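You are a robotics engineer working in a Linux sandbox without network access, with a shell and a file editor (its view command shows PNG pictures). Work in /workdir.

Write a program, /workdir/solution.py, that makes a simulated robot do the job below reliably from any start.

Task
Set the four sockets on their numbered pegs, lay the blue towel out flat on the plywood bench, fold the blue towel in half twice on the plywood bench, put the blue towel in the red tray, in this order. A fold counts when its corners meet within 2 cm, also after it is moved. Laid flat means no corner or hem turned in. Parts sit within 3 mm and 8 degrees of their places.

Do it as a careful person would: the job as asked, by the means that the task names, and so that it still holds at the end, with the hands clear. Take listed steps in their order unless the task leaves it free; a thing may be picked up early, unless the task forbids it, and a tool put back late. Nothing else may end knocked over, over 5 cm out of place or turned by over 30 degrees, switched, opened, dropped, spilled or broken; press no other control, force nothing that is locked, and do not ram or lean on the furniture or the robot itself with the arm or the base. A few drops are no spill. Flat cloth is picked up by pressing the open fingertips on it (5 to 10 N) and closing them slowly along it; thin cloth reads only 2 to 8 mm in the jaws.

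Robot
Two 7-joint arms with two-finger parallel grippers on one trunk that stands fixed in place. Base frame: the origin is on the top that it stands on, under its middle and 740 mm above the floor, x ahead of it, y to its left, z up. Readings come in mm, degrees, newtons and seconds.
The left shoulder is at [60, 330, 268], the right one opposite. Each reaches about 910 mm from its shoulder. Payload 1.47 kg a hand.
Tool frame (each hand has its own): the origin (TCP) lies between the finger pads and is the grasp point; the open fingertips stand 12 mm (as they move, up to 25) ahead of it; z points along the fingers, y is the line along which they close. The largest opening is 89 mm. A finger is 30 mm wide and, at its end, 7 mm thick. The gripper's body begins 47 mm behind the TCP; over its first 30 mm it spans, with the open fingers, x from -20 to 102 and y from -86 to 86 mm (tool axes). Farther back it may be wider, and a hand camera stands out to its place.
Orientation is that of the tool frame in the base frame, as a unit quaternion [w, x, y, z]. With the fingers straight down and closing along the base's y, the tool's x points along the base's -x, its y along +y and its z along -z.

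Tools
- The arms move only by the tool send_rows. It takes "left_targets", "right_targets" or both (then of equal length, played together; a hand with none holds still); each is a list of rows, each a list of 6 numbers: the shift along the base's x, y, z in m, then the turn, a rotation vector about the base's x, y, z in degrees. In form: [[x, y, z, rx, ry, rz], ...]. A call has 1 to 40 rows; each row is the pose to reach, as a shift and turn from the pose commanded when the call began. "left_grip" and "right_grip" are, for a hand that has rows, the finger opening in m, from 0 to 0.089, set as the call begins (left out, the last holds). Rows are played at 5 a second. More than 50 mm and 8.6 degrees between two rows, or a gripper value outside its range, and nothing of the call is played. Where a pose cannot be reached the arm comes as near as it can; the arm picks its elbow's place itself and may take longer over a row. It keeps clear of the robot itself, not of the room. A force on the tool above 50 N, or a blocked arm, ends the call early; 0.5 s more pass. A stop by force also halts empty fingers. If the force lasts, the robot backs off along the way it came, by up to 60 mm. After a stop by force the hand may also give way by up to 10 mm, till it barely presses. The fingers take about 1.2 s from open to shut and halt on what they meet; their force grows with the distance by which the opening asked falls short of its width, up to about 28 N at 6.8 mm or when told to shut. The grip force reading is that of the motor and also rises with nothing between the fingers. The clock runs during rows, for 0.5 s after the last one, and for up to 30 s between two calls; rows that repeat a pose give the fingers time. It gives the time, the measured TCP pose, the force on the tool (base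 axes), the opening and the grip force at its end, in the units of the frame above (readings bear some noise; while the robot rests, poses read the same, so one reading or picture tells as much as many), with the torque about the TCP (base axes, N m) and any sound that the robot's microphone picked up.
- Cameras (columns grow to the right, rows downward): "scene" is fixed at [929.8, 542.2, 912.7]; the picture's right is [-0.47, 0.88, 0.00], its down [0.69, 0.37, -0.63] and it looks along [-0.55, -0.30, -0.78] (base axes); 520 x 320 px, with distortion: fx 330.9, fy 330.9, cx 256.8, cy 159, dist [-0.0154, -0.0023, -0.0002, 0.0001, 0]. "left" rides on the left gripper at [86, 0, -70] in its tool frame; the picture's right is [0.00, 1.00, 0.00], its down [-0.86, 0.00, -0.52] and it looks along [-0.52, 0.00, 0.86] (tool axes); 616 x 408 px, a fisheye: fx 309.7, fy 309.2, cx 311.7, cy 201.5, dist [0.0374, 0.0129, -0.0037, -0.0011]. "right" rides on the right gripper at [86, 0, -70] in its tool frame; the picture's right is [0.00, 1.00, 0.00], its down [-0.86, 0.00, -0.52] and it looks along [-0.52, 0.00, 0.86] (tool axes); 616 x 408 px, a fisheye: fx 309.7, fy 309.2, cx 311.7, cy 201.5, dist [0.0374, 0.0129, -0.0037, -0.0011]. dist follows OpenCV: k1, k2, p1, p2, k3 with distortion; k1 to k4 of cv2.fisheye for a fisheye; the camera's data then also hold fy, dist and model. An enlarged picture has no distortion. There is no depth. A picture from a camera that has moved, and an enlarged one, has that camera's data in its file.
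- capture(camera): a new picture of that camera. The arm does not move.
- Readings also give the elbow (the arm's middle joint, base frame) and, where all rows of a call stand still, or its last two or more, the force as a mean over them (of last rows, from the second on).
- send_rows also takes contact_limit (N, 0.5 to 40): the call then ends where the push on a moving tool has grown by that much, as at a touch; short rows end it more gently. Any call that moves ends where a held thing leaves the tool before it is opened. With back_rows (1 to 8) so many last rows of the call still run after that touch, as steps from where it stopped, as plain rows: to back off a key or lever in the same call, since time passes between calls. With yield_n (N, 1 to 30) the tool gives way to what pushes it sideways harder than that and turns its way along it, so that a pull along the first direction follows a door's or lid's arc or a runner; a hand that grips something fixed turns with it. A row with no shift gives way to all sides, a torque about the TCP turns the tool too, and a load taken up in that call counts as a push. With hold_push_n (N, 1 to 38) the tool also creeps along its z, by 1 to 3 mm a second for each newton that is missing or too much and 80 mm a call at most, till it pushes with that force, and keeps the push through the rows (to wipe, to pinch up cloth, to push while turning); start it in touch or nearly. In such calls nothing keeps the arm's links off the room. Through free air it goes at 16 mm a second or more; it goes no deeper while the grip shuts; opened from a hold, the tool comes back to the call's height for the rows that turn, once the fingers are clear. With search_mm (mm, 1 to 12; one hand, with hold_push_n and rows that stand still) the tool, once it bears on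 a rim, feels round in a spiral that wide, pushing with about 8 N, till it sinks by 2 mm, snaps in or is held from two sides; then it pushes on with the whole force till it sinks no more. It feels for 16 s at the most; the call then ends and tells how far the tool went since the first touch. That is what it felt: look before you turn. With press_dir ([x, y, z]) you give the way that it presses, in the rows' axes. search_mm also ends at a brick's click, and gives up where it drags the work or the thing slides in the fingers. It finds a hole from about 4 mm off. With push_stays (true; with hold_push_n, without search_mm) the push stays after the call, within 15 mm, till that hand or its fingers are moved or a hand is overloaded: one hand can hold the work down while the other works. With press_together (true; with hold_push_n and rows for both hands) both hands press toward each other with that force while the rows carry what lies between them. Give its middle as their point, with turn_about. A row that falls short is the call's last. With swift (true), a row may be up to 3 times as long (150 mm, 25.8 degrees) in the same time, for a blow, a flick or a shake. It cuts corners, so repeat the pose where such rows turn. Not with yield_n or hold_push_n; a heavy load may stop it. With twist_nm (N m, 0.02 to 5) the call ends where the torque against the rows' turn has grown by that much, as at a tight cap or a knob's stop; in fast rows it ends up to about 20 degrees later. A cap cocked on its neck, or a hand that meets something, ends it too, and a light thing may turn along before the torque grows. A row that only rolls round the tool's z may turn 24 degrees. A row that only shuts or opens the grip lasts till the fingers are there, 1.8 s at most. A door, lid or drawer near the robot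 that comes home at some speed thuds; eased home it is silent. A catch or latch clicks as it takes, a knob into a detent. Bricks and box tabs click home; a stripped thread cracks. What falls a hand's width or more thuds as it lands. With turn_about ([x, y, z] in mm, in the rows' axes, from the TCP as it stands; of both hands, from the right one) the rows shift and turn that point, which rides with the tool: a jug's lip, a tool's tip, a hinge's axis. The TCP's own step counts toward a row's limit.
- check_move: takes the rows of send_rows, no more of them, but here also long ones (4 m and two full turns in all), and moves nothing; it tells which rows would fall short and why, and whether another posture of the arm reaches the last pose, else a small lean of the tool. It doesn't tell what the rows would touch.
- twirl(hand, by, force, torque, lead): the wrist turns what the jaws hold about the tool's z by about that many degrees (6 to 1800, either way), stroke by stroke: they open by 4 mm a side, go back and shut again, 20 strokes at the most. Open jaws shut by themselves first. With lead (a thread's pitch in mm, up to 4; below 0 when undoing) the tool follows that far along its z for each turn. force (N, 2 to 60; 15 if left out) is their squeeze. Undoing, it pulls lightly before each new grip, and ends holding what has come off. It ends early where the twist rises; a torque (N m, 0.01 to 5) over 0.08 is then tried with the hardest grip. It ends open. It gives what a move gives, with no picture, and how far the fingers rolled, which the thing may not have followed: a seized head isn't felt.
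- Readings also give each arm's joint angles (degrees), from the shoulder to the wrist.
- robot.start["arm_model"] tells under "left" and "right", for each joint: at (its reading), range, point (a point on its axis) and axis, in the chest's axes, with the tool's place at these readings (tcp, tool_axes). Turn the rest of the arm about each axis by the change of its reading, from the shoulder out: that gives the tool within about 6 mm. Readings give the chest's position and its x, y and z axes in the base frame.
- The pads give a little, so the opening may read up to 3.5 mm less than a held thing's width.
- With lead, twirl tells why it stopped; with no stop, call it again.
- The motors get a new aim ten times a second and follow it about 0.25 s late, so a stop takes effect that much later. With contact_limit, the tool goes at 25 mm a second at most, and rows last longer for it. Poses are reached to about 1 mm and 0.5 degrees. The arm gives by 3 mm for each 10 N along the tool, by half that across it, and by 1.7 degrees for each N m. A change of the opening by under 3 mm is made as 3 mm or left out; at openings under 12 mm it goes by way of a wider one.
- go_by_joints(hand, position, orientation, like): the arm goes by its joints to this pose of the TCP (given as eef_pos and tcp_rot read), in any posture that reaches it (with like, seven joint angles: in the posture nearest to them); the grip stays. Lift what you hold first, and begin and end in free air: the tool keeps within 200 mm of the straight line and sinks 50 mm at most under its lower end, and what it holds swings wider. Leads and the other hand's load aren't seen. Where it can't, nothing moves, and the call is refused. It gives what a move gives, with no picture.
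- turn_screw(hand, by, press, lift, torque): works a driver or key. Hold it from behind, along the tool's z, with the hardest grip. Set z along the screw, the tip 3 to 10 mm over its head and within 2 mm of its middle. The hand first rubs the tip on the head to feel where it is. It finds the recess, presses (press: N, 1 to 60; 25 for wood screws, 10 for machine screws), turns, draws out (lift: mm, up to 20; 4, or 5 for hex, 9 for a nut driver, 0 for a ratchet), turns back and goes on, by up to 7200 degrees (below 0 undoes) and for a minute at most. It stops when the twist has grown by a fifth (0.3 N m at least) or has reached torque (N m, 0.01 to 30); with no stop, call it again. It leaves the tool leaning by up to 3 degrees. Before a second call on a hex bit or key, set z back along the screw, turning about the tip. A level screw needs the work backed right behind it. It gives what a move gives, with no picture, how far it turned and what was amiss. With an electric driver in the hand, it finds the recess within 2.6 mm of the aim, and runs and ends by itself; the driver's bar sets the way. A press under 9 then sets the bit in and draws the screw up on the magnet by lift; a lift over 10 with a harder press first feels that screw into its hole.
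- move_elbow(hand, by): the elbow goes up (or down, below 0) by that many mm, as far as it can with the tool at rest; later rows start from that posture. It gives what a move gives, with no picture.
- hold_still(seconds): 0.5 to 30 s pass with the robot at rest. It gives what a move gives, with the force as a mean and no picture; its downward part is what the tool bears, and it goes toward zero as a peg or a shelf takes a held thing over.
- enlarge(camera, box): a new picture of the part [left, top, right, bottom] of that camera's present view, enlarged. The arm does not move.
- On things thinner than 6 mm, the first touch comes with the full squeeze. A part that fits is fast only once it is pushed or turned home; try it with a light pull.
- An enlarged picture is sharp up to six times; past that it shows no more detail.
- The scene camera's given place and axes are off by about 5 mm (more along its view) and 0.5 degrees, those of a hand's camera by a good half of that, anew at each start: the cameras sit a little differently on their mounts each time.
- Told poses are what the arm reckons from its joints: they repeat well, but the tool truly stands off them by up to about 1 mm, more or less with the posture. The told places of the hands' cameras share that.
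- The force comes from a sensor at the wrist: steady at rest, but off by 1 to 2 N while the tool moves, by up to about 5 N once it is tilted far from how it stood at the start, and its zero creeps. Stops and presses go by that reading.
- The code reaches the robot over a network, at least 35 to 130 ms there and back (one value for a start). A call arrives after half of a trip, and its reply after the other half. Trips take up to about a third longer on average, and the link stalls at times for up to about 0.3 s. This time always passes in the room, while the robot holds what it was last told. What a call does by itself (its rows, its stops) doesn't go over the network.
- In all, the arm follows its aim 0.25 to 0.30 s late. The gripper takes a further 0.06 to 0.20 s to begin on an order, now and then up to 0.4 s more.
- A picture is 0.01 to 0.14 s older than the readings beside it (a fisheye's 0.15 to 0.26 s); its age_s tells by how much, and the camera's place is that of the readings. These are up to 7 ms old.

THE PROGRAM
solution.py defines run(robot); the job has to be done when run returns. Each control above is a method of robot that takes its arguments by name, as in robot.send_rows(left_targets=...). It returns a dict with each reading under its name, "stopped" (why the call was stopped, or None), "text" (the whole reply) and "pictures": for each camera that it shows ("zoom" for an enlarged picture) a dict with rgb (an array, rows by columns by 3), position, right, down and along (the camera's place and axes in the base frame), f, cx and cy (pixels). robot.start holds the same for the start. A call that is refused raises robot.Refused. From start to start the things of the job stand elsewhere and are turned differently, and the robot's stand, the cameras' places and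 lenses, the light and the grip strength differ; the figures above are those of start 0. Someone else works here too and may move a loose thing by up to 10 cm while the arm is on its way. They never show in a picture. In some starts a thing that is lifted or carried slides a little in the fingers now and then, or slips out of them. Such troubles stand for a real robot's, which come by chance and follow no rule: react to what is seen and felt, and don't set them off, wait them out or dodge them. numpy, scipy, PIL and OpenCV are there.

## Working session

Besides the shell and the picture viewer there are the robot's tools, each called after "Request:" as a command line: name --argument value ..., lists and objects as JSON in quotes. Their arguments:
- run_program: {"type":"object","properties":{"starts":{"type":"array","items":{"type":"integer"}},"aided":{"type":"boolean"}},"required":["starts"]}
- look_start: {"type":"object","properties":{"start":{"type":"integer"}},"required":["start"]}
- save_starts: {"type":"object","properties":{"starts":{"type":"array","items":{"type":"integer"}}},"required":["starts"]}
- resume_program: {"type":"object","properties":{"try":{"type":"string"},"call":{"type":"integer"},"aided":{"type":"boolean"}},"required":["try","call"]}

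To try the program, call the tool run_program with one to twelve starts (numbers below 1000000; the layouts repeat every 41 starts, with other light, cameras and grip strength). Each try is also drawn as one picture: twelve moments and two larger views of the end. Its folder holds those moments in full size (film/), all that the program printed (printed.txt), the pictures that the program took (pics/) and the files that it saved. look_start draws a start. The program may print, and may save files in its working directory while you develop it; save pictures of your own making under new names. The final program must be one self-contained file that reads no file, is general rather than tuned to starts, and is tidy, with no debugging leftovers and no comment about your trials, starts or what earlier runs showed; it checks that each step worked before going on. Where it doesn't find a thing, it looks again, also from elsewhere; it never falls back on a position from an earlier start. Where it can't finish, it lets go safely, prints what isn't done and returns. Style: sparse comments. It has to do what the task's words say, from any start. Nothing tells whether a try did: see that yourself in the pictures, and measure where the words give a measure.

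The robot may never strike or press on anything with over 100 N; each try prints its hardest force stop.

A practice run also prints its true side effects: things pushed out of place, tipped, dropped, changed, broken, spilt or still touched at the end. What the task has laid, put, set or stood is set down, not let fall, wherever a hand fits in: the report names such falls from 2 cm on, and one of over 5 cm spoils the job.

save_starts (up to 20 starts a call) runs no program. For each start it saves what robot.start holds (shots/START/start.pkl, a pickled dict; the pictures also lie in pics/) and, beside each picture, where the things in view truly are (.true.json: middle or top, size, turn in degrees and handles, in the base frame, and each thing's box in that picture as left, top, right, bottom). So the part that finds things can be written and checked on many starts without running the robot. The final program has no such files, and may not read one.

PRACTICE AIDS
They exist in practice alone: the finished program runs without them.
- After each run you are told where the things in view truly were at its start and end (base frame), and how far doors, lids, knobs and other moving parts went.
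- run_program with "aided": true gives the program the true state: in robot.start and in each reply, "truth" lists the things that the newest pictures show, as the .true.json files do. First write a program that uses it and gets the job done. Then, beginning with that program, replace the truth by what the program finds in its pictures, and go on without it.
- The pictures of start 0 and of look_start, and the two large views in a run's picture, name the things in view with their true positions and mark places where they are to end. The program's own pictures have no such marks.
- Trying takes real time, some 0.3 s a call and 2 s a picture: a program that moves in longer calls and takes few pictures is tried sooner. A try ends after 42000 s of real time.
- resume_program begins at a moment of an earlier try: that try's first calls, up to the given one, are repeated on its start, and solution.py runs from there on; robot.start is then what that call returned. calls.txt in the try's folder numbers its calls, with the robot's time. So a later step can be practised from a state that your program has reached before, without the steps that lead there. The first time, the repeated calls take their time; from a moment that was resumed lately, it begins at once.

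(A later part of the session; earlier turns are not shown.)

```bash
cd /workdir && cat src/towel.py
```

```text
HOVER, LOW, HIGH = 150.0, 280.0, 860.0
HELD, LAYER = 1.25, 1.1
# Turning a half over: angle, share of the way, height. Kept low, so that the fold only rolls on and no slack is left.
TURN = ((35, 0.05, 35), (70, 0.15, 60), (105, 0.32, 75), (135, 0.52, 72), (160, 0.75, 50), (180, 1, 12))
PINCH, PLUCK, STROKE, PUSH = 36.0, 50.0, 55.0, 80.0
JUT, DIAGONAL = 28.0, heading((SHORT, LONG))


def on_tips(xy, z, yaw, lean=(0.0, 0.0)):
    """The pose that has the shut fingertips at this place."""
    p = pose(xy, z, yaw, lean)
    p[:3] += swing(p[4:]).apply(24 * UP)
    return p


def on_lower_tip(xy, z, opening, yaw, lean):
    p = pose(xy, z, yaw, lean)
    rot = tool_rot(p)
    p[:3] += rot.apply([0, np.sign(rot.apply([0, 1, 0])[2]) * opening / 2, -fingertip(opening)])
    return p


def tips_of(p):
    return p[:3] - swing(p[4:]).apply(24 * UP)


def shifted(p, by):
    return p + np.r_[by, 0, 0, 0, 0]


def turned(v, angle):
    return toward(angle) @ [v, across(v)]


def beside(point, yaw, lean, back):
    """Camera down, the fingers toward this point from where yaw heads."""
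    return pose(point[:2] + back * toward(yaw), point[2], yaw, -lean * toward(yaw))


class Spot:
    """A place to take hold, the heading along which the jaws close there, and that in which the cloth runs off.

    From a closer view, update tells where the place has got to."""

    def __init__(self, xy, closing, inward=0.0, update=None, opening=PINCH, corner=False):
        self.xy, self.closing, self.inward = xy, closing, inward
        self.update, self.opening, self.corner = update, opening, corner
        self.caught = corner and update is None

    @classmethod
    def on_corner(cls, sheet, tip, inset=38, opening=PINCH):
        xy = tip.xy + inset * tip.inward
        return cls(xy, heading(tip.inward), heading(tip.inward), lambda seen: xy + sheet.slide(seen, xy), opening, True)

    @classmethod
    def mid_hem(cls, sheet, ends, opposite):
        inward = unit((opposite - ends).sum(0))
        xy = sheet.nearest(ends.mean(0)) + 19 * inward
        return cls(xy, heading(inward) + 90, heading(inward), lambda seen: xy + sheet.slide(seen, xy, *ends))

    @classmethod
    def anywhere(cls, xy, closing):
        def update(seen):
            if seen.depth(xy) < 8:
                raise Trouble("the towel does not lie as expected")
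            return xy

        return cls(xy, closing, closing, update, PLUCK)


class Bite:
    """A hold by the faces on what juts out over the bench's edge; the lower fingertip gets as near to its aim as it can."""

    def __init__(self, aim, edge, inward, opening, yaw, lean):
        self.opening, self.attitude = opening, (yaw, lean)
        low = 13 - opening * toward(np.linalg.norm(lean))[1]
        p = on_lower_tip(aim, low, opening, yaw, lean)
        points = p[:3] + tool_rot(p).apply(hand_points(opening))
        self.short = ((points[points[:, 2] < 6, :2] - edge) @ inward).max() + 4
        self.tip = aim - max(0, self.short + 3) * inward
        # The finger comes in close to the bench and rises outward, along the arc of the drooping cloth.
        arc = aim - self.short * inward - self.tip
        self.way = [on_lower_tip(self.tip - back * unit(lean) + share * arc, z, opening, yaw, lean) for back, share, z in (
            (60, 1, 70), (60, 1, low), (0, 1, low), (0, 1, 0.75 * low), (0, 0.3, 0.45 * low), (0, 0, 0.15 * low), (0, 0, 4))]

    def closed_to(self, opening):
        return on_lower_tip(self.tip, 5, opening, *self.attitude)


class Packet:
    """The twice folded towel: its middle, and the ways along its hem and its side from where the four corners meet."""

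    def __init__(self, middle, hem, side):
        self.middle, self.axes = middle, np.array([hem, side])
        self.corner = middle - [SHORT / 4, LONG / 4] @ self.axes
        self.sense = np.sign(across(hem) @ side)

    def way(self, slant):
        return toward(slant) @ self.axes

    def moved(self, middle, turn):
        return Packet(middle, *(turned(v, turn) for v in self.axes))

    def cover(self):
        return self.middle + Grid((0, 0), (SHORT / 4, LONG / 4), SHORT / 8).points()[..., :2] @ self.axes


class Landing:
    """Where the middle of a held line ends, its heading and its way of travel.

    The descent tells how far back and how high it goes till then; beyond is the room that the hands need after it."""

    def __init__(self, end, angle, n, descent, beyond=0):
        self.end, self.angle, self.n, self.descent, self.beyond = end, angle, n, descent, beyond

    def stations(self, span):
        return [(self.end - back * self.n, self.angle, span, z) for back, z in self.descent]


class Overhang(Landing):
    """The doubled towel, drawn in over the bench's edge so that no corner hooks under, till one pair of corners juts out.

    There a hand can take both layers by their faces. The other, the keeper, still holds that end of the fold."""

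    def __init__(self, edge, inward, skew, keeper):
        n, hang = toward(heading(inward) - skew), LONG / 2 - 12
        self.edge, self.inward, self.skew, self.sense = edge, inward, skew, np.sign(skew)
        self.keeper, self.out = keeper, -self.sense * across(n)
        self.near = edge - (41 + abs(skew) / 6) * inward
        self.far = self.near - SHORT * self.out
        start, angle = hang + 115, 90 + wrap(heading(self.out) + (-90 if keeper == "left" else 90))
        super().__init__((self.near + self.far) / 2 + (hang - 3) * n, angle, n,
                         [(start, hang + 22), (start, hang - 65), (160, 95), (65, 70), (0, 8)])
        self.holds = [self.end + s * (SHORT / 2 - 19) * self.out for s in (1, -1)]

    def stations(self, span):
        """It sets out less askew, so that all corners hang beyond the edge."""
        stations, turn = super().stations(span), 1.2 * (self.skew - 20 * self.sense)
        shift = span / 2 * (self.out - toward(heading(self.out) + turn))
        return [(middle + shift, angle + turn, span, z) for middle, angle, _, z in stations[:2]] + stations[2:]

    def keeping(self, yaw, tilt):
        """The keeper's way when this half is turned over."""
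        a, b = self.holds[0], self.holds[1]
        return [on_tips(a + share * (b - a), z, yaw - self.sense * angle, -tilt * toward(angle)[1] * self.n) for angle, share, z in TURN]

    def taking(self, arms):
        """For each way of the other hand: cost, bite and way over."""
        for lean, slant, camera in itertools.product((58, 45), (10, -10, 30), (0, 180)):
            yaw = arms.easy_yaw(other(self.keeper), self.near, heading(self.n) + camera)
            attitudes = [(yaw + self.sense * (angle - 90) * (1 - slant / 90),
                          lean * turned(self.n, self.sense * slant * toward(angle)[1])) for angle, *_ in ((0,), *TURN)]
            bite = Bite(self.near + 19 * self.n - 15 * self.out, self.edge, self.inward, 88, *attitudes[0])
            if bite.short < 4:
                way = [(self.holds[1] - self.holds[0]) @ self.n - 2, (self.far + self.near - 2 * bite.tip) @ self.out + 9]
                over = [on_tips(bite.tip + share * np.dot(way, [self.n, self.out]), max(z, 19), *attitude)
                        for (_, share, z), attitude in zip(TURN, attitudes[1:])]
                yield (58 - lean) / 8 + abs(slant - 10) / 15 + max(0, bite.short + 10) / 2, bite, over


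class ClothHands:
    """Pinching, hanging and laying, with the choice of where."""

    def __init__(self, worker):
        self.worker, self.arms, self.eyes, self.bench = worker, worker.arms, worker.eyes, worker.bench
        self.holding = {}
        self.spoilt = []

    def map_room(self, tray):
        def inside(mask):
            return (ndimage.distance_transform_edt(mask) - ndimage.distance_transform_edt(~mask)) * bench.grid.step

        bench = self.bench
        xy = bench.grid.points()[..., :2]
        bench.relief = np.maximum(WALL_TOP * ndimage.binary_dilation(bench.wall), RIM_TOP * (abs(tray.gap(xy) + 2) < 9))
        free = ~bench.wall & (tray.gap(xy) > 0) & (bench.rail.gap(xy) > 0) & (np.linalg.norm(xy, axis=2) > 55)
        for hand in HANDS:
            free &= np.linalg.norm(xy - self.arms.shoulder[hand][:2], axis=2) > 68
        self.room, self.clear, self.void = inside(free & bench.top), inside(free), inside(free & ~bench.top)
        cells = xy[::4, ::4][self.room[::4, ::4] > 10]
        self.cells = cells[self.awkward("left", cells) + self.awkward("right", cells) < 40]
        self.centre = self.cells[np.argmin(self.cramped(self.cells, 250) / 20 + self.awkward_pair(
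            self.cells + [0, 230], self.cells - [0, 230]))]
        self.spot = self.cells[np.argmin(self.cramped(self.cells, 220) + (((self.cells - [300, 0]) / 14) ** 2).sum(1))]

    def cramped(self, xy, margin):
        return (np.maximum(0, margin - self.bench.lookup(self.room, xy)) / 10) ** 2

    def hemmed_in(self, xy, margin):
        """As cramped, but beyond the bench's edge there is room."""
        return (np.maximum(0, margin - self.bench.lookup(self.clear, xy)) / 10) ** 2

    def awkward(self, hand, xy):
        """A quick guess at the strain of working at these places."""
        own, apart = (np.linalg.norm(xy - self.arms.shoulder[h][:2], axis=-1) for h in (hand, other(hand)))
        return ((np.maximum(0, 300 - own) / 45) ** 2 + (np.maximum(0, own - 540) / 55) ** 2
                + (np.maximum(0, 300 - apart) / 30) ** 2 + (np.maximum(0, 130 - xy[..., 0]) / 30) ** 2)

    def awkward_pair(self, a, b):
        sine = (a - b)[..., 1] / np.linalg.norm(a - b, axis=-1)
        return np.minimum(self.awkward("left", a) + self.awkward("right", b) + 2 * (1 - sine) ** 4,
                          self.awkward("left", b) + self.awkward("right", a) + 2 * (1 + sine) ** 4)

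    def aloft(self, hand, xy, z, yaw, tilt=(0.0, 0.0)):
        """The fingertips at this place, leaning no more than the arm's length demands."""
        out = self.arms.outward(hand, xy)
        sense = 1 if self.arms.stretch(hand, on_tips(xy, z, yaw)) > 400 else -1
        for lean in range(0, 64, 3):
            p = on_tips(xy, max(z, 7 + lean / 4), yaw, sense * lean * out + tilt)
            if min(190, 125 + z) < self.arms.stretch(hand, p) < 610:
                break
        return p

    def toil(self, hand, p, opening=PINCH):
        """The strain of a pose; without bound where the hand would touch something other than the bench."""
        points = p[:3] + tool_rot(p).apply(hand_points(opening))
        height = self.bench.height(points[:, :2], margin=6, cloth=0)
        return math.inf if ((height > 0) & (points[:, 2] < height + 5)).any() else self.arms.strain(hand, p)

    def worst(self, hand, poses):
        return max(self.toil(hand, p) for p in poses)

    def pinches(self, hand, spot, stroke=0):
        """Cost and pose of each way for this hand to take hold there, or to stroke this far outward."""
        options = []
        for turn, pitch in itertools.product((0, -180, 180), (0, -12, -24, 12, 24)):
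            yaw = self.arms.easy_yaw(hand, spot.xy, spot.closing + 90, 180) + turn
            p = on_tips(spot.xy + np.sign(pitch) * 8 * toward(yaw), abs(pitch) / 4, yaw, pitch * toward(yaw))
            cost = max(self.toil(hand, shifted(p, -out * toward(spot.inward)), spot.opening) for out in {0, stroke})
            cost += abs(pitch) / (4 if spot.opening > PLUCK else 15) + 5 * sum(dist(p, old) < 14 for old in self.spoilt)
            options.append((cost, p))
        return cheapest(options)

    def singles(self, hands, spot, cost=0.0, stroke=0):
        return [(cost + more, {hand: (p, spot)}) for hand in hands for more, p in self.pinches(hand, spot, stroke)]

    def pairings(self, left, right):
        crossing = 2 * (1 - unit(left.xy - right.xy)[1]) ** 4
        for (cost, p), (more, q) in itertools.product(self.pinches("left", left), self.pinches("right", right)):
            gap = min(hand_gap(p, q), hand_gap(on_tips(left.xy, 0, p[3]), on_tips(right.xy, 0, q[3])))
            if gap > 16 and crossing < 8.5:
                yield cost + more + crossing + (max(0, 45 - gap) / 16) ** 2, {"left": (p, left), "right": (q, right)}

    def pairs(self, a, b):
        return [*self.pairings(a, b), *self.pairings(b, a)]

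    def hover(self, p):
        return raised(p, HOVER - p[2])

    def approach(self, grips):
        """Brings the hands, one after the other, over their pinches if the way down is open."""
        arms = self.arms
        for order in itertools.permutations(grips):
            ways = {hand: [arms.aim[hand]] for hand in grips}
            for hand in order:
                for p in arms.way(hand, self.hover(grips[hand][0]), TRAVEL):
                    for h in grips:
                        ways[h].append(p if h == hand else ways[h][-1])
            if arms.possible({h: ways[h] + [grips[h][0]] for h in grips}):
                for hand in order:
                    p, spot = grips[hand]
                    arms.move(hand, *arms.way(hand, self.hover(p), TRAVEL), grip=spot.opening)
                return True
        return False

    def reach(self, options):
        """Approaches the cheapest option that works; each is a cost and, hand by hand, a pose and its spot."""
        for (_, grips), afresh in itertools.product(cheapest(options, 12), (False, True)):
            for hand in HANDS:
                if hand not in self.holding and (afresh or hand not in grips or self.arms.astray(hand)):
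                    self.worker.park(hand)
            if self.approach(grips):
                return grips
        raise Trouble("the towel is out of reach")

    def glance(self, hand):
        return Sheet(self.bench, [self.eyes.look(hand)], self.arms.aim[hand], half=300, step=1.0)

    def take(self, options):
        """Both hands look before either touches, and they close together, so that neither pulls the other's place away."""
        grips, poses = self.reach(options), {}
        self.spoilt += [p for p, _ in grips.values()]
        for hand, (p, spot) in grips.items():
            poses[hand] = shifted(p, spot.update(self.glance(hand)) - spot.xy)
        self.arms.follow({hand: [self.hover(p), raised(p, 30)] for hand, p in poses.items()})
        for hand, (_, spot) in grips.items():
            self.holding[hand] = spot
            if spot.opening == PLUCK and self.pluck(hand, poses[hand]):
                del poses[hand]
        self.pinch(poses)
        if min(map(self.arms.width, grips)) < HELD:
            raise Trouble("the pinch is empty")
        del self.spoilt[-len(grips):]
        return grips

    def touch(self, hand, p):
        halt = self.arms.attempt({hand: [raised(p, -5)]}, contact_limit=4)
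        if not halt or "reach" in halt:
            raise Trouble("the fingers met nothing")

    def pluck(self, hand, p):
        """Takes a fold that stands up. Tells whether there was one."""
        self.arms.move(hand, raised(p, 22))
        self.arms.grip(hand, 0)
        return self.arms.width(hand) > HELD
< truncated lines 306-391 >
...     for hand in HANDS:
            arms.lift_elbow(hand)
        self.tauten(longest)

    def tauten(self, longest):
        arms, (middle, angle, _) = self.arms, self.line()
        taut = self.abreast([(middle, angle, longest, tips_of(arms.aim["left"])[2])], self.turns())

        def tension():
            return (arms.force("right") - arms.force("left"))[:2] @ toward(angle) / 2

        slack = tension()
        for _ in range(4):
            if not arms.attempt(taut, contact_limit=2.2) or tension() > slack + 1.3:
                break
        self.check_hold()
        return self.line()[2]

    def check_hold(self):
        if min(self.arms.width(hand) for hand in self.holding) < 1:
            raise Trouble("the towel slipped")

    def descent(self, hang, drag, last, dipping):
        """How far short of its end and how high the held edge goes while a hanging sheet is laid."""
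        start = hang + drag + 45
        if dipping:
            return [(start, hang + 22), (start, hang - 70), (170, 115), (65, 70), (0, last)]
        taut = [(hang * u ** 2 + drag * (0.6 * u ** 3 + 0.4 * u), hang * u) for u in (0.85, 0.65, 0.45, 0.25)]
        return [(start, hang + 22), *taut, (0, last)]

    def lay_places(self, shape, full_drag, sides, onward, last):
        """Where to lay a hanging sheet, best drawn in over the bench's edge; shape is its outline along and behind the held line."""
        cover = np.linspace(np.linspace(shape[0], shape[1], 5), np.linspace(shape[3], shape[2], 5), 6).reshape(-1, 2)
        hang, span = cover[:, 1].max(), self.line()[2]
        for angle, side, drag in itertools.product(range(0, 181, 10), sides, (full_drag, 5)):
            e = toward(angle)
            n = side * across(e)

            def place(s, t):
                return self.cells + s * e - t * n

            cost = np.max([self.cramped(place(s, t), 40) + 3 * self.hemmed_in(place(s, t), 25)
                           + self.hemmed_in(place(s, t + drag), 10) / 3 for s, t in cover], 0)
            cost[cost > 70] = math.inf
            for back, weight in ((0, 1), (hang + drag + 45, 0.15)):
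                cost += weight * (self.awkward("left", place(span / 2, back)) + self.awkward("right", place(-span / 2, back)))
            dipping = np.min([self.bench.lookup(self.void, place(s, hang + drag + 45)) for s, _ in shape], 0) > 35
            cost += 2 * (1 - e[1]) ** 4 + onward(place) + (full_drag - drag) / 20 - 5 * dipping * (len(sides) == 1)
            for _ in range(2):
                best = int(np.argmin(cost))
                yield cost[best], Landing(self.cells[best], angle, n, self.descent(hang, drag, last, dipping[best]), 35)
                cost = cost + 99 * (np.linalg.norm(self.cells - self.cells[best], axis=1) < 35)

    def lay(self, places):
        """Draws what hangs between the hands down on the bench, at the cheapest of these landings that works."""
        arms, turns = self.arms, self.turns()
        middle, angle, span = self.line()
        options = []
        for cost, place in cheapest(places, 50):
            down = place.stations(span - 3)
            over = [(middle + s * (down[0][0] - middle), angle + s * (down[0][1] - angle), *down[0][2:]) for s in (0.25, 0.5, 0.75, 1)]
            over, down = self.abreast(over, turns), self.abreast(down, turns)
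            cost += sum(self.worst(hand, way + [shifted(way[-1], place.beyond * place.n)]) for hand, way in down.items())
            options.append((cost + abs(place.angle - angle) / 60, place, over, down))
        for _, place, over, down in cheapest(options):
            if arms.possible({hand: [*over[hand], shifted(way[0], -20 * place.n), *way] for hand, way in down.items()}):
                arms.follow(over, speed=140)
                arms.wait(0.5)
                self.check_hold()
                arms.follow(down, speed=110)
                return place
        raise Trouble("there is no room for the towel")

    def release(self, hands, aside=(0, 0)):
        hands = list(hands)
        for hand in hands:
            del self.holding[hand]
        self.arms.grip(hands, 30)
        self.arms.attempt({hand: [raised(shifted(self.arms.aim[hand], aside), z) for z in (3, 100)] for hand in hands})

    def unpinch(self, n):
        """Lands the two held corners tip outward, draws them taut and opens the pinches while pressing."""
        arms, line = self.arms, toward(self.line()[1])

        def moved(*steps):
            return {hand: [raised(shifted(arms.aim[hand], out * self.worker.side(hand) * line + on * n), up)
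                           for out, on, up in steps] for hand in HANDS}

        arms.follow(moved((-10, -3, -13), (-17, -5, -21), (-3, 13, -21)), speed=60)
        for hand in HANDS:
            arms.attempt({hand: [raised(arms.aim[hand], -12)]}, contact_limit=4)
        self.holding = {}
        arms.send(moved(*[(0, 0, -2.4)] * 4), {hand: 40 for hand in HANDS})
        arms.attempt(moved((14, 14, 0)), speed=60)
        arms.attempt(moved((0, 0, 100)))

    def bite(self, hand, bite, layers):
        """The lower finger stays in place while the jaws shut."""
        arms = self.arms
        arms.move(hand, *bite.way[:2], grip=bite.opening)
        if not arms.attempt({hand: bite.way[2:]}, contact_limit=6):
            for opening in np.arange(0, bite.opening, 22)[::-1]:
                arms.send({hand: [bite.closed_to(opening)]}, {hand: opening})
        if not LAYER * (layers - 0.6) < arms.width(hand) < 20:
            arms.grip(hand, 40)
            arms.attempt({hand: [shifted(arms.aim[hand], -60 * unit(bite.attitude[1])), bite.way[0]]})
            raise Trouble("the corners were missed")
        self.holding[hand] = Spot(bite.tip, 0)

    def slip_out(self, hand):
        """Lets go of a bite and draws the fingers off it."""
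        arms, p = self.arms, self.arms.aim[hand]
        del self.holding[hand]
        p = on_lower_tip(tips_of(p), max(20, tips_of(p)[2]), 12, p[3], p[4:])
        arms.send({hand: [p]}, {hand: 12})
        arms.move(hand, raised(shifted(p, -50 * unit(p[4:])), 12), speed=60)
        arms.withdraw(hand, HOVER)

    def turn_over(self, place):
        """Takes the jutting corners from below and above, and with both hands turns their half over onto the other."""
        arms, keeper, hand = self.arms, place.keeper, other(place.keeper)
        options = cheapest((cost + self.worst(hand, bite.way + over), bite, over) for cost, bite, over in place.taking(arms))
        for (_, bite, over), tilt in itertools.product(options, (35, 15, 0)):
            keeping = place.keeping(arms.aim[keeper][3], tilt)
            if arms.possible({hand: bite.way + over, keeper: [arms.aim[keeper]] * len(bite.way) + keeping}):
                break
        else:
            raise Trouble("the corners are out of reach")
        self.bite(hand, bite, 2)
        arms.follow({hand: over, keeper: keeping}, speed=100)
        self.check_hold()
        self.release([keeper])  # First, since the side between the hands is taut and springs toward the one that holds.
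        self.slip_out(hand)

    def carryings(self, hand, packet, bite, tray):
        """Cost, goal, way up and way down for each way to hang the packet by its corners and draw it down into the tray."""
        arms, (yaw, lean), hold = self.arms, bite.attitude, packet.axes @ (bite.tip - packet.corner)
        slant, hang = heading(packet.axes @ lean), dist(hold, (SHORT / 2, LONG / 2))

        def stance(packet, back, z, yaw, lean):
            """The higher the hand, the more nearly plumb is the packet's diagonal."""
            share, askew = np.clip((z - 30) / (hang - 30), 0, 1), DIAGONAL - slant
            xy = packet.corner + hold @ packet.axes + back * packet.way(DIAGONAL)
            return self.aloft(hand, xy, z, yaw + share * packet.sense * askew,
                              (1 - share) * lean * packet.way(slant) + share * askew * packet.way(DIAGONAL - 90))

        up = [stance(packet, share * hang, z, yaw, np.linalg.norm(lean)) for share, z in ((0.05, 85), (0.3, 185), (0.8, hang + 60))]
        # Drawn in over the rim, the lowest corner cannot turn under.
        descent = (hang + 80, hang + 60), (hang + 80, hang), (hang + 55, hang - 65), (hang - 50, hang - 95), (70, 80), (0, 28)
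        for side, sense, lean in itertools.product((toward(tray.yaw), -toward(tray.yaw)), (1, -1), (50, 38)):
            axes = sense * across(side), side
            goal = Packet(tray.middle + 16 * toward(slant) @ axes, *axes)
            last = arms.easy_yaw(hand, tray.middle, heading(packet.axes @ toward(yaw) @ axes))
            down = [stance(goal, back, z, last, lean) for back, z in descent]
            cost = self.worst(hand, [down[0], down[-1]]) / 2 + min(30, self.worst(hand, down)) / 5 + abs(last - yaw) / 60
            # It hangs hollow toward its underside, and lands true only with that side up.
            yield cost + dist(down[-1][4:], 50 * goal.way(slant)) / 3 + 100 * (goal.sense == packet.sense), goal, up, down

    def way_round(self, hand, goal):
        """The hand's lean turns with it."""
        p = self.arms.aim[hand]
        a, b, turn = tips_of(p), tips_of(goal), goal[3] - p[3]
        return [on_tips(a + s * (b - a), b[2], p[3] + s * turn, turned((1 - s) * p[4:] + s * turned(goal[4:], -turn), s * turn))
                for s in np.linspace(0, 1, 7)[1:]]

    def dangle(self, hand, z=HIGH, turn=0):
        """Lets the towel hang from level fingers, high over the open bench."""
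        way = turn - 80 * self.worker.side(hand)
        return on_tips(self.spot, z, way, 95 * toward(way))

    def find_tail(self, hand, tip):
        """Goes round the hanging towel's lower end, camera down. Gives nothing if that is out of view."""
        arms, views = self.arms, []
        yaws = self.worker.side(hand) * np.array([97, 67, 37]) - np.clip(tip[1], -40, 40) / 5
        for yaw in yaws[::1 if abs(arms.aim[hand][3]) > 55 else -1]:
            arms.attempt({hand: [beside(tip - 28 * UP, yaw, 60, 160)]}, grips={hand: OPEN})
            sights = low_points(self.eyes.look(hand), tip[:2])
            if sights:
                views.append(sights)
                tail = Tail(views, tip)
                tip = np.clip(tail.tip, at(self.spot - 130, LOW), at(self.spot + 130, LOW + 170))
            elif not views:
                break
        return tail if len(views) > 1 and dist(tail.tip, tip) < 1 else None

    def close_on(self, hand, tail, opening):
        """Comes up from below, the pads as nearly along the corner's plane as may be. Tells whether it holds."""
        arms, options = self.arms, []
        for yaw in self.worker.side(hand) * np.arange(20, 101, 5):
            way = [beside(tail.hold - 45 * UP, yaw, 85, 130), beside(tail.hold - 45 * UP, yaw, 108, 60), beside(tail.hold, yaw, 108, 5)]
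            askew = abs(wrap(yaw - tail.plane, 180))
            if askew < 33 and dist(beside(tail.hold, yaw, 0, 377)[:2], arms.shoulder[hand][:2]) > 250:
                options.append((askew ** 2 + (abs(yaw) - 55) ** 2 / 5, way))
        for _, way in cheapest(options):
            if arms.possible({hand: way}):
                arms.move(hand, *way[:2], grip=opening)
                arms.move(hand, way[2], speed=90)
                arms.grip(hand, 0)
                if arms.width(hand) > HELD:
                    self.holding[hand] = Spot(tail.hold, 0, corner=True)
                    return True
                arms.move(hand, way[0], grip=OPEN)
                break
        return False

    def catch(self, hand, opening):
        """Hangs the towel up and takes its lowest corner flat between the other hand's pads, which leaves no crease."""
        arms, free = self.arms, other(hand)
        heights = iter((HIGH, 760, 660, HIGH) if self.holding[hand].corner else (670, 590, 760, 510, HIGH))
        z, turns, tip = next(heights), [0], at(self.spot, LOW + 50)
        if arms.astray(free) or dist(arms.aim[free][:2], self.spot) < 150 or arms.aim[free][2] < 280:
            self.worker.park(free)
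        if arms.aim[hand][2] < 200:
            arms.move(hand, arms.here(hand, z=200))
        for _ in range(9):
            if len(turns) > 1 or dist(arms.aim[hand], self.dangle(hand, z, turns[0])) > 1:
                arms.move(hand, *(self.dangle(hand, z, turn) for turn in turns), speed=200)
                arms.wait(1)
            self.check_hold()
            tail, turn = self.find_tail(free, tip), turns[-1]
            if not tail:
                z, turns, tip = next(heights, None), [turn], at(self.spot, LOW + 50)
                arms.attempt({free: [beside(tip, 60 * self.worker.side(free), 60, 220)]})
                if z is None:
                    break
            elif tail.doubt < 3.5 and self.close_on(free, tail, opening):
                return
            else:
                askew = 55 * self.worker.side(free) - tail.plane
                more = min((t - turn for t in range(-45, 46, 5) if abs(t - turn) > 18), key=lambda t: abs(wrap(askew - t, 180)))
                turns = np.linspace(turn, turn + more, 5)
                tip = at(self.spot, 0) + Rotation.from_euler("z", more, degrees=True).apply(tail.tip - at(self.spot, 0))
        self.let_go()
        raise Trouble("no corner was caught")

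    def level(self, upper):
        """Brings both holds side by side, fingers down, by turning the line between them. Tells how long that was."""
        arms, lower, side = self.arms, other(upper), self.worker.side(upper)
        length = dist(arms.aim[upper][:3], arms.aim[lower][:3])
        radius = max(85, 0.4 * length)
        half = radius * toward(90 * side)
        arms.follow({upper: [pose(self.spot + 0.8 * half, 340 + radius, 0, 45 * toward(-50 * side)), pose(self.spot + half, 340, 90 * side)],
                     lower: [beside(at(self.spot - 0.7 * half, 340), -75 * side, 55, 0), pose(self.spot - half, 340, -90 * side)]}, speed=200)
        self.check_hold()
        return length

    def keep_one(self):
        """After a mishap: lets go with all but one hand that is worth going on with, and names it."""
        arms = self.arms
        aloft = [hand for hand, spot in self.holding.items() if arms.width(hand) > 1 and (arms.pos(hand)[2] > 90 or spot.caught)]
        for hand in [hand for hand in self.holding if hand not in aloft[:1]]:
            self.release([hand])
        return aloft[0] if aloft else None

    def let_go(self):
        """Puts down whatever is still held, in the open."""
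        arms, hand = self.arms, self.keep_one()
        if hand and arms.pos(hand)[2] > 90:
            way = unit(self.centre - arms.shoulder[other(hand)][:2])
            arms.attempt({hand: [self.aloft(hand, self.centre + t * way, z, arms.azimuth(hand, self.centre))
                                 for t, z in ((-60, 520), (70, 40))]}, speed=200)
        if hand:
            self.release([hand])
        for hand in HANDS:
            arms.withdraw(hand, HOVER)
```

```bash
cd /workdir && cat src/folder.py src/main.py
```

```text
class TowelFolder:
    def __init__(self, worker):
        self.worker, self.arms, self.eyes, self.bench = worker, worker.arms, worker.eyes, worker.bench
        self.hands = ClothHands(worker)
        self.fold_places, self.loose, self.led = [], None, np.zeros(2)
        self.tries = self.spreads = self.lifts = 0
        self.stroked, self.shears = [], []

    def do_all(self):
        self.begin()
        hand, mishaps = None, 0
        for _ in range(30):
            try:
                if hand:
                    self.gather(hand)
                if self.advance(self.look()):
                    return
                hand, mishaps = None, 0
            except Trouble:
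                hand, mishaps = self.hands.keep_one(), mishaps + 1
                if not hand or not self.hands.holding[hand].corner or mishaps % 3 == 0:
                    hand = self.hands.let_go()
                if mishaps > 8 or self.lifts and not self.fold_places:
                    break
        self.hands.let_go()
        raise Trouble("the towel is not " + ("laid out and folded" if self.loose is None else "in the tray"))

    def advance(self, sheet):
        """Checks how the towel lies and takes the next step; a spoilt fold is undone. Tells whether all is done."""
        if self.loose is not None and self.well_folded(sheet):
            if self.tray.gap(sheet.line).max() < 0:
                return True
            self.stow(sheet)
            return False
        self.loose, tips = None, sheet.ends()
        shear = dist(tips[0].xy, tips[2].xy) - dist(tips[1].xy, tips[3].xy)
        # Once lifted, the towel goes half way back to the shape it had before it was smoothed.
        excess = shear + 0.9 * (self.shears or [shear])[0]
        if self.lifts > 1 or sheet.faults().max() > min(0.93 + 0.07 * self.tries, 1.6) + 0.3 * bool(self.shears):
            self.tries += 1
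            self.open_out(sheet)
        elif abs(excess) > 13 + 5 * len(self.shears) and len(self.shears) < 2:
            self.shears.append(shear)
            self.hands.smooth([Spot.on_corner(sheet, tip, 48) for tip in tips[int(excess > 0)::2]], min(25, 11.3 + abs(excess) / 3.7))
        else:
            self.lifts += 1
            self.fold(sheet)
        return False

    def open_out(self, sheet):
        """A ridge at a corner is stroked flat. What is turned under would be creased by that, and has to hang out."""
        hands, tips, faults = self.hands, sheet.ends(), sheet.faults()
        k = faults.argmax()
        worst = tips[k]
        holds = self.hem_holds(sheet, tips[k ^ 2], tips[k ^ 3], 13) or self.hem_holds(sheet, worst, tips[k ^ 1], 17)
        if (self.lifts < 2 and faults[k] < 3 and all(dist(worst.xy, xy) > 80 for xy in self.stroked)
                and ((worst.xy - sheet.middle) @ self.led > 0 or sheet.streak(worst.xy) > 0.045)):
            self.stroked.append(worst.xy)
            hands.flatten(Spot.on_corner(sheet, worst, 41, STROKE))
        elif holds and self.spreads < 2:
            self.spread(sheet, holds)
        else:
            self.gather(*hands.take(self.first_holds(sheet)))

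    def hem_holds(self, sheet, a, b, flaw):
        if max(a.flaw, b.flaw) < flaw and -20 < dist(a.xy, b.xy) - LONG < 10 and sheet.area > 0.6 * LONG * SHORT:
            return self.hands.pairs(Spot.on_corner(sheet, a), Spot.on_corner(sheet, b))
        return []

    def well_folded(self, sheet):
        misfit = sheet.misfit(LONG / 2, SHORT / 2)
        if self.bench.lookup(self.bench.top, sheet.line).mean() < 0.85:
            return misfit < 26  # It droops over the bench's edge.
        return misfit < 11 and sheet.streak(max(sheet.corners(), key=self.loose.dot)) < 0.057

    def begin(self):
        bench, pictures = self.bench, self.worker.survey(VIEWS)
        bench.draw(pictures)
        if not bench.tray.any():
            raise Trouble("the tray was not found")
        self.tray = Tray(pictures, bench.grid.xy(np.argwhere(bench.tray).mean(0)[::-1]))
        self.hands.map_room(self.tray)
        cells = np.argwhere(bench.cloth)[:, ::-1]
        self.near = bench.grid.xy(cells.mean(0)) if len(cells) else self.hands.centre
        self.axis = toward(90)
        self.plan_folds()

    def overhead(self, xy, z):
        arms, free, options = self.arms, [hand for hand in HANDS if hand not in self.hands.holding], []
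        for hand, yaw, pitch in itertools.product(free, range(-180, 180, 15), (16, 30, 44)):
            back = 63 + (pitch - 16) * (z + 70) / 55
            p = pitched(xy - back * toward(yaw), z, arms.easy_yaw(hand, xy, yaw), pitch)
            cost = arms.strain(hand, p) + 6 * (toward(yaw) @ self.axis) ** 2 + dist(arms.aim[hand][:2], xy) / 400
            options.append((cost + (pitch - 16) / 3, hand, p))
        for afresh in (False, True):
            for _, hand, p in cheapest(options, 10):
                if other(hand) in free:
                    self.worker.park(other(hand))
                if afresh or arms.astray(hand):
                    self.worker.park(hand)
                way = [arms.here(hand, z=max(arms.aim[hand][2], TRAVEL)), p]
                if arms.possible({hand: way}):
                    arms.move(hand, *way, grip=OPEN)
                    return self.eyes.look(hand)
        raise Trouble("there is no view of the towel")

    def look(self):
        pictures, xy = [], self.near
        for _ in range(4):
            pictures.append(self.overhead(xy, 400 if self.loose is None else 270))
            sheet = Sheet(self.bench, pictures, self.near)
            self.near, self.axis = sheet.middle, sheet.axis
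            if not len(sheet.hidden):
                break
            xy = (sheet.middle + sheet.hidden[len(sheet.hidden) // 2]) / 2
        return sheet

    def lay(self, shape, drag, sides, onward, last=7):
        place = self.hands.lay(self.hands.lay_places(shape, drag, sides, onward, last))
        self.near, self.axis = place.end - np.mean([t for _, t in shape]) * place.n, toward(place.angle)
        return place.n

    def first_holds(self, sheet):
        """Well inside the outline, since a pinch at a tucked edge would crease it for good."""
        hands, middle = self.hands, sheet.line.mean(0)
        radius = np.clip(250 * (sheet.area / LONG / SHORT - 0.3), 0, 130)
        places = [(max(0, 45 - sheet.depth(xy)) / 2 + abs(dist(xy, middle) - radius) / 10
                   + min(hands.awkward(hand, xy) for hand in HANDS) / 4 + hands.cramped(xy, 60), xy)
                  for xy in Grid(middle, 160, 16).points()[..., :2].reshape(-1, 2) if sheet.depth(xy) > 12]
        for (cost, xy), turn in itertools.product(cheapest(places, 12), (0, 45, -45, 90)):
            yield from hands.singles(HANDS, Spot.anywhere(xy, heading(sheet.axis) + turn), cost + abs(turn) / 90)

    def hold_diagonal(self, hand):
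        """From one hold to two opposite corners. Names the hand that caught the second, which is never wound up."""
        hands, opening = self.hands, OPEN
        for _ in range(4):
            hands.catch(hand, opening)
            length = hands.level(hand)
            if hands.holding[hand].corner:
                if length > 465:
                    self.arms.follow(hands.abreast([(hands.spot, 90, length + 3, 316)], hands.turns()))
                    return other(hand)
                opening = 44  # The towel hangs doubled; narrow jaws take one corner of a pair.
            hands.release([hand])
            hand = other(hand)
        hands.let_go()
        raise Trouble("no two corners were found")

    def gather(self, hand):
        """Lays the towel down doubled along a diagonal, and opens it by the long hem of the upper half."""
        hands = self.hands
        self.loose, self.spreads = None, 0

        def onward(place):
            return hands.awkward(other(hand), place(-110 * self.worker.side(hand), 110))

        for flaw in (10, 14, 18, 18, 22, 22):
            hand = self.hold_diagonal(hand)
            half = hands.line()[2] / 2 + 25
            n = self.lay([(half, -15), (120, 220), (-120, 220), (-half, -15)], 50, (1, -1), onward)
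            hem = self.take_peak(other(hand), n, flaw)
            if hem:
                return self.lay_open(hem.inside, 440)
        raise Trouble("no corner lies open")

    def take_peak(self, hand, n, flaw):
        """This hand lets go and takes the far end of the other's long hem, if that lies open."""
        hands, middle = self.hands, self.hands.line()[0]
        kept = tips_of(self.arms.aim[other(hand)])[:2]
        hands.release([hand])
        guess = middle + 110 * unit(middle - kept) - 150 * n
        picture = self.overhead(guess + 30 * n, 260)
        sheet = Sheet(self.bench, [picture], guess, half=300, step=1.0)
        hems = [hem for hem in sheet.hems(flaw, 48) if 320 < dist(hem.tip.xy, kept) < 470
                and (middle - hem.tip.xy) @ n > 70 and hem.tip.inward @ n > 0.4]
        hem = max(hems, key=lambda hem: hem.along @ unit(kept - middle), default=None)
        if hem is None or sheet.covered(hem, picture):
            return None
        hands.take(hands.singles([hand], Spot.on_corner(sheet, hem.tip)))
        return hem

    def spread(self, sheet, holds):
        """Lays the towel out anew from the two ends of a long hem."""
        hands = self.hands
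        self.spreads += 1
        hands.take(holds)
        self.lay_open(sheet.middle - hands.line()[0], hands.line()[2] + 9)

    def lay_open(self, inside, longest):
        """The held hem leads, so that it is not turned over."""
        hands = self.hands
        side = -np.sign(across(toward(hands.line()[1])) @ inside)
        hands.hoist(310, longest)

        def onward(place):
            return hands.awkward_pair(place(0, -25), place(0, 250)) + hands.awkward_pair(place(190, 235), place(-190, 235)) / 4

        self.led = self.lay([(225, -35), (225, 262), (-225, 262), (-225, -35)], 70, [side], onward, 26)
        self.stroked, self.shears, self.lifts = [], [], 0
        hands.unpinch(self.led)

    def overhangs(self, ends, inward, step):
        """Cost and landing for the places along this side of the bench where both folds can be made."""
        arms, hands, edges = self.arms, self.hands, np.linspace(*ends, int(dist(*ends) / step))
        for edge, skew, keeper in itertools.product(edges, (20, -20, 25, -25, 33, -33, 45, -45), HANDS):
            place, hand = Overhang(edge, inward, skew, keeper), other(keeper)
            if abs(place.angle - 90) > 115 or arms.radius(hand, place.near) > 720:
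                continue
            hems = np.linspace(place.near, place.far, 7)
            cost = hands.hemmed_in(np.linspace(hems - 90 * place.n, hems + LONG / 2 * place.n, 7), 45).max()
            if cost < 18:
                cost += abs(skew) / 10 + (max(0, abs(place.angle - 90) - 60) / 20) ** 2
                for h, xy in zip((keeper, keeper, hand), place.holds + place.holds[1:]):
                    cost += hands.toil(h, hands.aloft(h, xy, 8, arms.easy_yaw(h, xy, place.angle, 180)))
                middle, angle, span, z = place.stations(SHORT - 38)[0]
                if cost < math.inf and max(arms.radius(h, middle + self.worker.side(h) * span / 2 * toward(angle)) for h in HANDS) < 880:
                    yield cost + min((more + hands.worst(hand, [bite.way[1], over[2], over[-1]])
                                      for more, bite, over in place.taking(arms)), default=math.inf), place

    def find_edge(self, edge, inward):
        """A close view of the bench's edge corrects this point on it."""
        picture = self.overhead(edge + 70 * inward, 300)
        line = at(edge, 0) + np.outer(np.arange(-120, 121, 4), at(across(inward), 0))
        points = line + np.arange(-30, 31)[:, None, None] * at(inward, 0)
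        wood = picture.sample(points, woody(picture).astype(np.float32)).mean(1)
        return edge + (ndimage.gaussian_filter1d(wood, 2, order=1).argmax() - 30) * inward

    def sides(self):
        """The ends of each side of the bench, and its inward direction."""
        corners = self.bench.corners
        return [(ends, unit(corners.mean(0) - ends.mean(0))) for ends in np.stack([corners, np.roll(corners, -1, 0)], 1)]

    def plan_folds(self):
        for step in (30, 8):
            for _, place in cheapest((option for side in self.sides() for option in self.overhangs(*side, step)), 1):
                ends = self.find_edge(place.edge, place.inward) + np.outer((-60, 60), across(place.inward))
                self.fold_places = cheapest(self.overhangs(ends, place.inward, 8), 50)
            if self.fold_places:
                return

    def twist(self, place, turns):
        """The cost to the last joints of folding there, if the hands are turned so against the line between them."""
        keeper, yaws = place.keeper, {hand: place.angle + turns[hand] for hand in HANDS}
        return sum((abs(yaw - self.arms.azimuth(hand, xy)) / 100) ** 6 for hand, yaw, xy in (
            (keeper, yaws[keeper], place.holds[0]), (keeper, yaws[keeper] - 180 * place.sense, place.holds[1]),
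            (other(keeper), yaws[other(keeper)], place.holds[1])))

    def fold(self, sheet):
        """Lifts the towel by the line across its middle, lays the two halves down together and folds that across."""
        @functools.cache
        def onward(*turns):
            return min((cost + self.twist(place, dict(zip(HANDS, turns))) for cost, place in self.fold_places), default=math.inf)

        hands, options = self.hands, []
        for sides in itertools.permutations(sheet.corners().reshape(2, 2, 2)):
            left, right = Spot.mid_hem(sheet, *sides), Spot.mid_hem(sheet, *sides[::-1])
            options += [(cost + onward(*(round(p[3] - 90 - wrap(right.inward - 90)) for p, _ in grips.values())), grips)
                        for cost, grips in hands.pairings(left, right)]
        hands.take(options)
        hands.hoist(LONG / 2 + 23, SHORT - 28)
        place = hands.lay((cost + self.twist(place, hands.turns()), place) for cost, place in self.fold_places)
        place.holds = [tips_of(self.arms.aim[hand])[:2] for hand in (place.keeper, other(place.keeper))]
        self.near, self.axis = (place.end + place.far) / 2, place.out
        hands.release([other(place.keeper)], -40 * place.out)
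        self.find_pairs(place)
        hands.turn_over(place)
        self.axis, self.loose = place.n, unit(place.far - place.end)

    def find_pairs(self, place):
        """Where the doubled towel's corners really are; the jutting ones droop."""
        picture = self.overhead(place.near - 80 * place.out + 30 * place.n, 260)
        near, far = (max(Sheet(self.bench, [picture], self.near, z, 330, 1.0).line, key=lambda xy: xy @ (way - place.n))
                     for z, way in ((-20, place.out), (2, -place.out)))
        near = near + np.clip((place.near - near) @ place.inward, -35, 35) * place.inward
        if dist(near, place.near) > 25 or dist(far, place.far) > 25:
            raise Trouble("the first fold does not lie true")
        place.near, place.far = (place.near + near) / 2, (place.far + far) / 2

    def find_tray(self):
        tray = Tray([self.overhead(self.tray.middle, 380)], self.tray.middle)
        if tray.sure and max(dist(tray.middle, self.tray.middle), 2 * abs(wrap(tray.yaw - self.tray.yaw, 180))) > 10:
            self.tray = tray
            self.hands.map_room(tray)

    def bites(self, packet, edge, inward):
        """Cost, hand and bite for each way to take the corners of a packet that juts out here."""
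        arms, hands = self.arms, self.hands
        run = min(packet.axes, key=lambda way: abs(way @ inward))
        for hand, slant, lean, camera in itertools.product(HANDS, (13, 20, 35), (62, 50), (90, -90)):
            cost = hands.awkward(hand, self.tray.middle)
            if cost < 20 and arms.radius(hand, edge) < 720:
                fingers = toward(slant) @ [run, inward]
                bite = Bite(packet.corner + (42 - slant / 3) * run + (JUT - 19) * inward, edge, inward, 80,
                            arms.easy_yaw(hand, edge, heading(fingers) + camera), lean * fingers)
                if bite.short < 9:
                    yield cost + hands.worst(hand, bite.way[1:3]) + (62 - lean) / 4 + max(0, bite.short) / 2, hand, bite

    def brinks(self, packet):
        """Cost, place on the bench's edge, middle and turn for the ways to slide the packet out over it."""
        place = self.fold_places[0][1]
        for way, along in itertools.product(packet.axes, range(-600, 601, 25)):
            edge, turn = place.edge + along * across(place.inward), wrap(heading(place.inward) - heading(way))
            middle = edge - JUT * place.inward + turned(packet.middle - packet.corner, turn)
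            stages = [packet.moved(packet.middle + s * (middle - packet.middle), s * turn) for s in np.linspace(0.1, 1, 10)]
            cost = self.hands.hemmed_in(np.array([stage.cover() for stage in stages]), 40).max() + self.hands.cramped(middle, 30)
            if cost < 10:
                cost += min((more for more, *_ in self.bites(stages[-1], edge, place.inward)), default=math.inf)
                yield cost + abs(turn) / 40 + dist(middle, packet.middle) / 300, edge, middle, turn

    def stow(self, sheet):
        """Slides the packet till it juts out over the bench's edge; from there it is carried by all its four corners."""
        hands, inward = self.hands, self.fold_places[0][1].inward
        frame = sheet.frame(LONG / 2, SHORT / 2)
        k = np.argmax(frame @ self.loose)
        packet = Packet(frame.mean(0), unit(frame[3 - k] - frame[k]), unit(frame[k ^ 1] - frame[k]))
        near = sheet.line[np.linalg.norm(sheet.line - packet.corner, axis=1) < 45]
        packet = packet.moved(packet.middle + ((near - packet.corner) @ packet.axes.T).min(0) @ packet.axes, 0)
        self.find_tray()
        for _, edge, middle, turn in cheapest(self.brinks(packet), 1):
            brink = self.find_edge(edge, inward)
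            goal = packet.moved(middle + brink - edge, turn)
            spot = Spot(packet.middle, heading(packet.axes[1]), 0, lambda seen: packet.middle + sheet.slide(seen, *frame), PUSH)
            hands.slide(spot, goal.middle, turn)
            self.expect(goal)
            return self.carry(goal, brink, inward)
        raise Trouble("there is no room to take the towel up")

    def expect(self, packet):
        self.near, self.axis, self.loose = packet.middle, packet.axes[1], -packet.way(DIAGONAL)

    def carry(self, packet, edge, inward):
        arms, hands, options = self.arms, self.hands, []
        for cost, hand, bite in cheapest(self.bites(packet, edge, inward), 8):
            ways = cheapest(hands.carryings(hand, packet, bite, self.tray))
            options += [(cost + more / 3, hand, bite, up, ways) for more, _, up, _ in ways[:1]]
        for (_, hand, bite, up, ways), afresh in itertools.product(cheapest(options), (False, True)):
            self.worker.park(other(hand))
            if afresh or arms.astray(hand):
                self.worker.park(hand)
            if arms.possible({hand: bite.way + up}):
                hands.bite(hand, bite, 4)
                arms.move(hand, *up, speed=150)
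                return self.put_in(hand, ways)
        raise Trouble("the corners are out of reach")

    def put_in(self, hand, ways):
        arms, hands = self.arms, self.hands
        for _, goal, _, down in ways:
            arms.lift_elbow(hand)
            over = hands.way_round(hand, down[0])
            if arms.possible({hand: over + down}) and not arms.attempt({hand: over}, speed=150) and arms.possible({hand: down}):
                hands.check_hold()
                self.expect(goal)
                arms.move(hand, *down, speed=110)
                return hands.slip_out(hand)
        raise Trouble("the tray is out of reach")
def run(robot):
    worker = Worker(robot)
    steps = [("setting the sockets on their pegs", SocketSetter(worker).set_all),
             ("laying out, folding and stowing the towel", TowelFolder(worker).do_all)]
    try:
        while steps:
            steps[0][1]()
            del steps[0]
    except Trouble as trouble:
        print(f"Not done: {'; '.join(name for name, _ in steps)} ({trouble}).")
    for hand in HANDS:
        with contextlib.suppress(Trouble):
            worker.park(hand)
```

```bash
cd /workdir && sed -n 300,395p src/towel.py
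```

```text
    def pluck(self, hand, p):
        """Takes a fold that stands up. Tells whether there was one."""
        self.arms.move(hand, raised(p, 22))
        self.arms.grip(hand, 0)
        return self.arms.width(hand) > HELD

    def pinch(self, poses):
        """Where layers may lie on each other, a light press takes only the top one."""
        arms, layered = self.arms, any(self.holding[hand].opening == PLUCK for hand in poses)
        for opening, press in zip((PINCH, PINCH + 8), (3, 7) if layered else (7, 10)):
            if not poses:
                break
            for hand, p in poses.items():
                arms.move(hand, raised(p, 16), grip=opening)
                self.touch(hand, p)
            for width, rows in ((opening, 3), (6, 2)):
                arms.grip(list(poses), width, rows=rows, hold_push_n=press, press_dir=[0, 0, -1])
            # Under the full press the jaws may leave out their last step with its squeeze.
            arms.send({hand: [raised(arms.aim[hand], 1.8)] for hand in poses}, {hand: 0 for hand in poses})
            poses = {hand: p for hand, p in poses.items() if arms.width(hand) < HELD}

    def flatten(self, spot):
        """The inner finger pins the cloth while the outer one draws out a ridge that lies between them."""
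        arms, inward = self.arms, toward(spot.inward)
        (hand, (p, _)), = self.reach(self.singles(HANDS, spot, stroke=24)).items()
        tips = tips_of(shifted(p, spot.update(self.glance(hand)) - spot.xy))

        def stance(opening, z):
            return on_lower_tip(tips[:2] + (STROKE / 2 - opening) * inward, tips[2] + z, opening, p[3], p[4:] + 0.1 * inward)

        arms.move(hand, stance(STROKE, 18))
        self.touch(hand, stance(STROKE, 0))
        z = arms.aim[hand][2] - stance(STROKE, 2)[2]
        for opening in (STROKE, 63, 71, 78, 85):
            arms.send({hand: [stance(opening, z)]}, {hand: opening})
        arms.attempt({hand: [shifted(arms.aim[hand], -8 * inward)]})
        arms.withdraw(hand, 80)

    def smooth(self, spots, stroke):
        """Presses on two opposite corners and strokes them apart."""
        arms, grips = self.arms, self.reach(self.pairs(*spots))
        arms.follow({hand: [raised(p, 16)] for hand, (p, _) in grips.items()})
        for hand, (p, _) in grips.items():
            self.touch(hand, p)
        arms.attempt({hand: [raised(shifted(arms.aim[hand], -out * toward(spot.inward)), -1.5) for out in (0, stroke)]
                      for hand, (_, spot) in grips.items()}, speed=25)
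        arms.attempt({hand: [raised(arms.aim[hand], 80)] for hand in HANDS})

    def slide(self, spot, goal, turn):
        """Presses the open fingertips on the packet, whose layers then move as one."""
        def way(p):
            return [pose(turned(p[:2] - spot.xy, s * turn) + spot.xy + s * (goal - spot.xy), p[2], p[3] + s * turn,
                         turned(p[4:], s * turn)) for s in (0.25, 0.5, 0.75, 1)]

        arms = self.arms
        (hand, (p, _)), = self.reach((cost + self.worst(hand, way(p)), {hand: (p, spot)})
                                     for hand in HANDS for cost, p in self.pinches(hand, spot)).items()
        by = spot.update(self.glance(hand)) - spot.xy
        p, spot.xy = raised(shifted(p, by), fingertip(PUSH) - 24), spot.xy + by
        arms.move(hand, raised(p, 22))
        self.touch(hand, p)
        arms.attempt({hand: way(arms.aim[hand])}, speed=70, hold_push_n=4, press_dir=[0, 0, -1])
        arms.withdraw(hand, 80)

    def line(self):
        """Middle, heading and length of the line from the right fingertips to the left."""
        a, b = (tips_of(self.arms.aim[hand])[:2] for hand in HANDS)
        return (a + b) / 2, 90 + wrap(heading(a - b) - 90), dist(a, b)

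    def abreast(self, stations, turns):
        """Way points of both hands; a station is a line's middle, heading, length and height."""
        return {hand: [self.aloft(hand, middle + self.worker.side(hand) * span / 2 * toward(angle), z, angle + turns[hand])
                       for middle, angle, span, z in stations] for hand in HANDS}

    def turns(self):
        return {hand: self.arms.aim[hand][3] - self.line()[1] for hand in HANDS}

    def hoist(self, z, longest):
        """Lifts what both hands hold and pulls it taut."""
        arms, turns = self.arms, self.turns()
        middle, angle, span = self.line()
        for share in (0, 0.3, 0.6, 1):
            stations = [(middle + share * u ** 2 * (self.centre - middle), angle, span - 4, u * z) for u in (1 / 3, 2 / 3, 1)]
            taut = self.abreast([(stations[-1][0], angle, longest, z)], turns)
            ways = self.abreast(stations, turns)
            if arms.possible({hand: ways[hand] + taut[hand] for hand in HANDS}):
                break
        else:
            raise Trouble("the towel cannot be lifted there")
        arms.follow(ways, speed=130)
        for hand in HANDS:
            arms.lift_elbow(hand)
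        self.tauten(longest)

    def tauten(self, longest):
```

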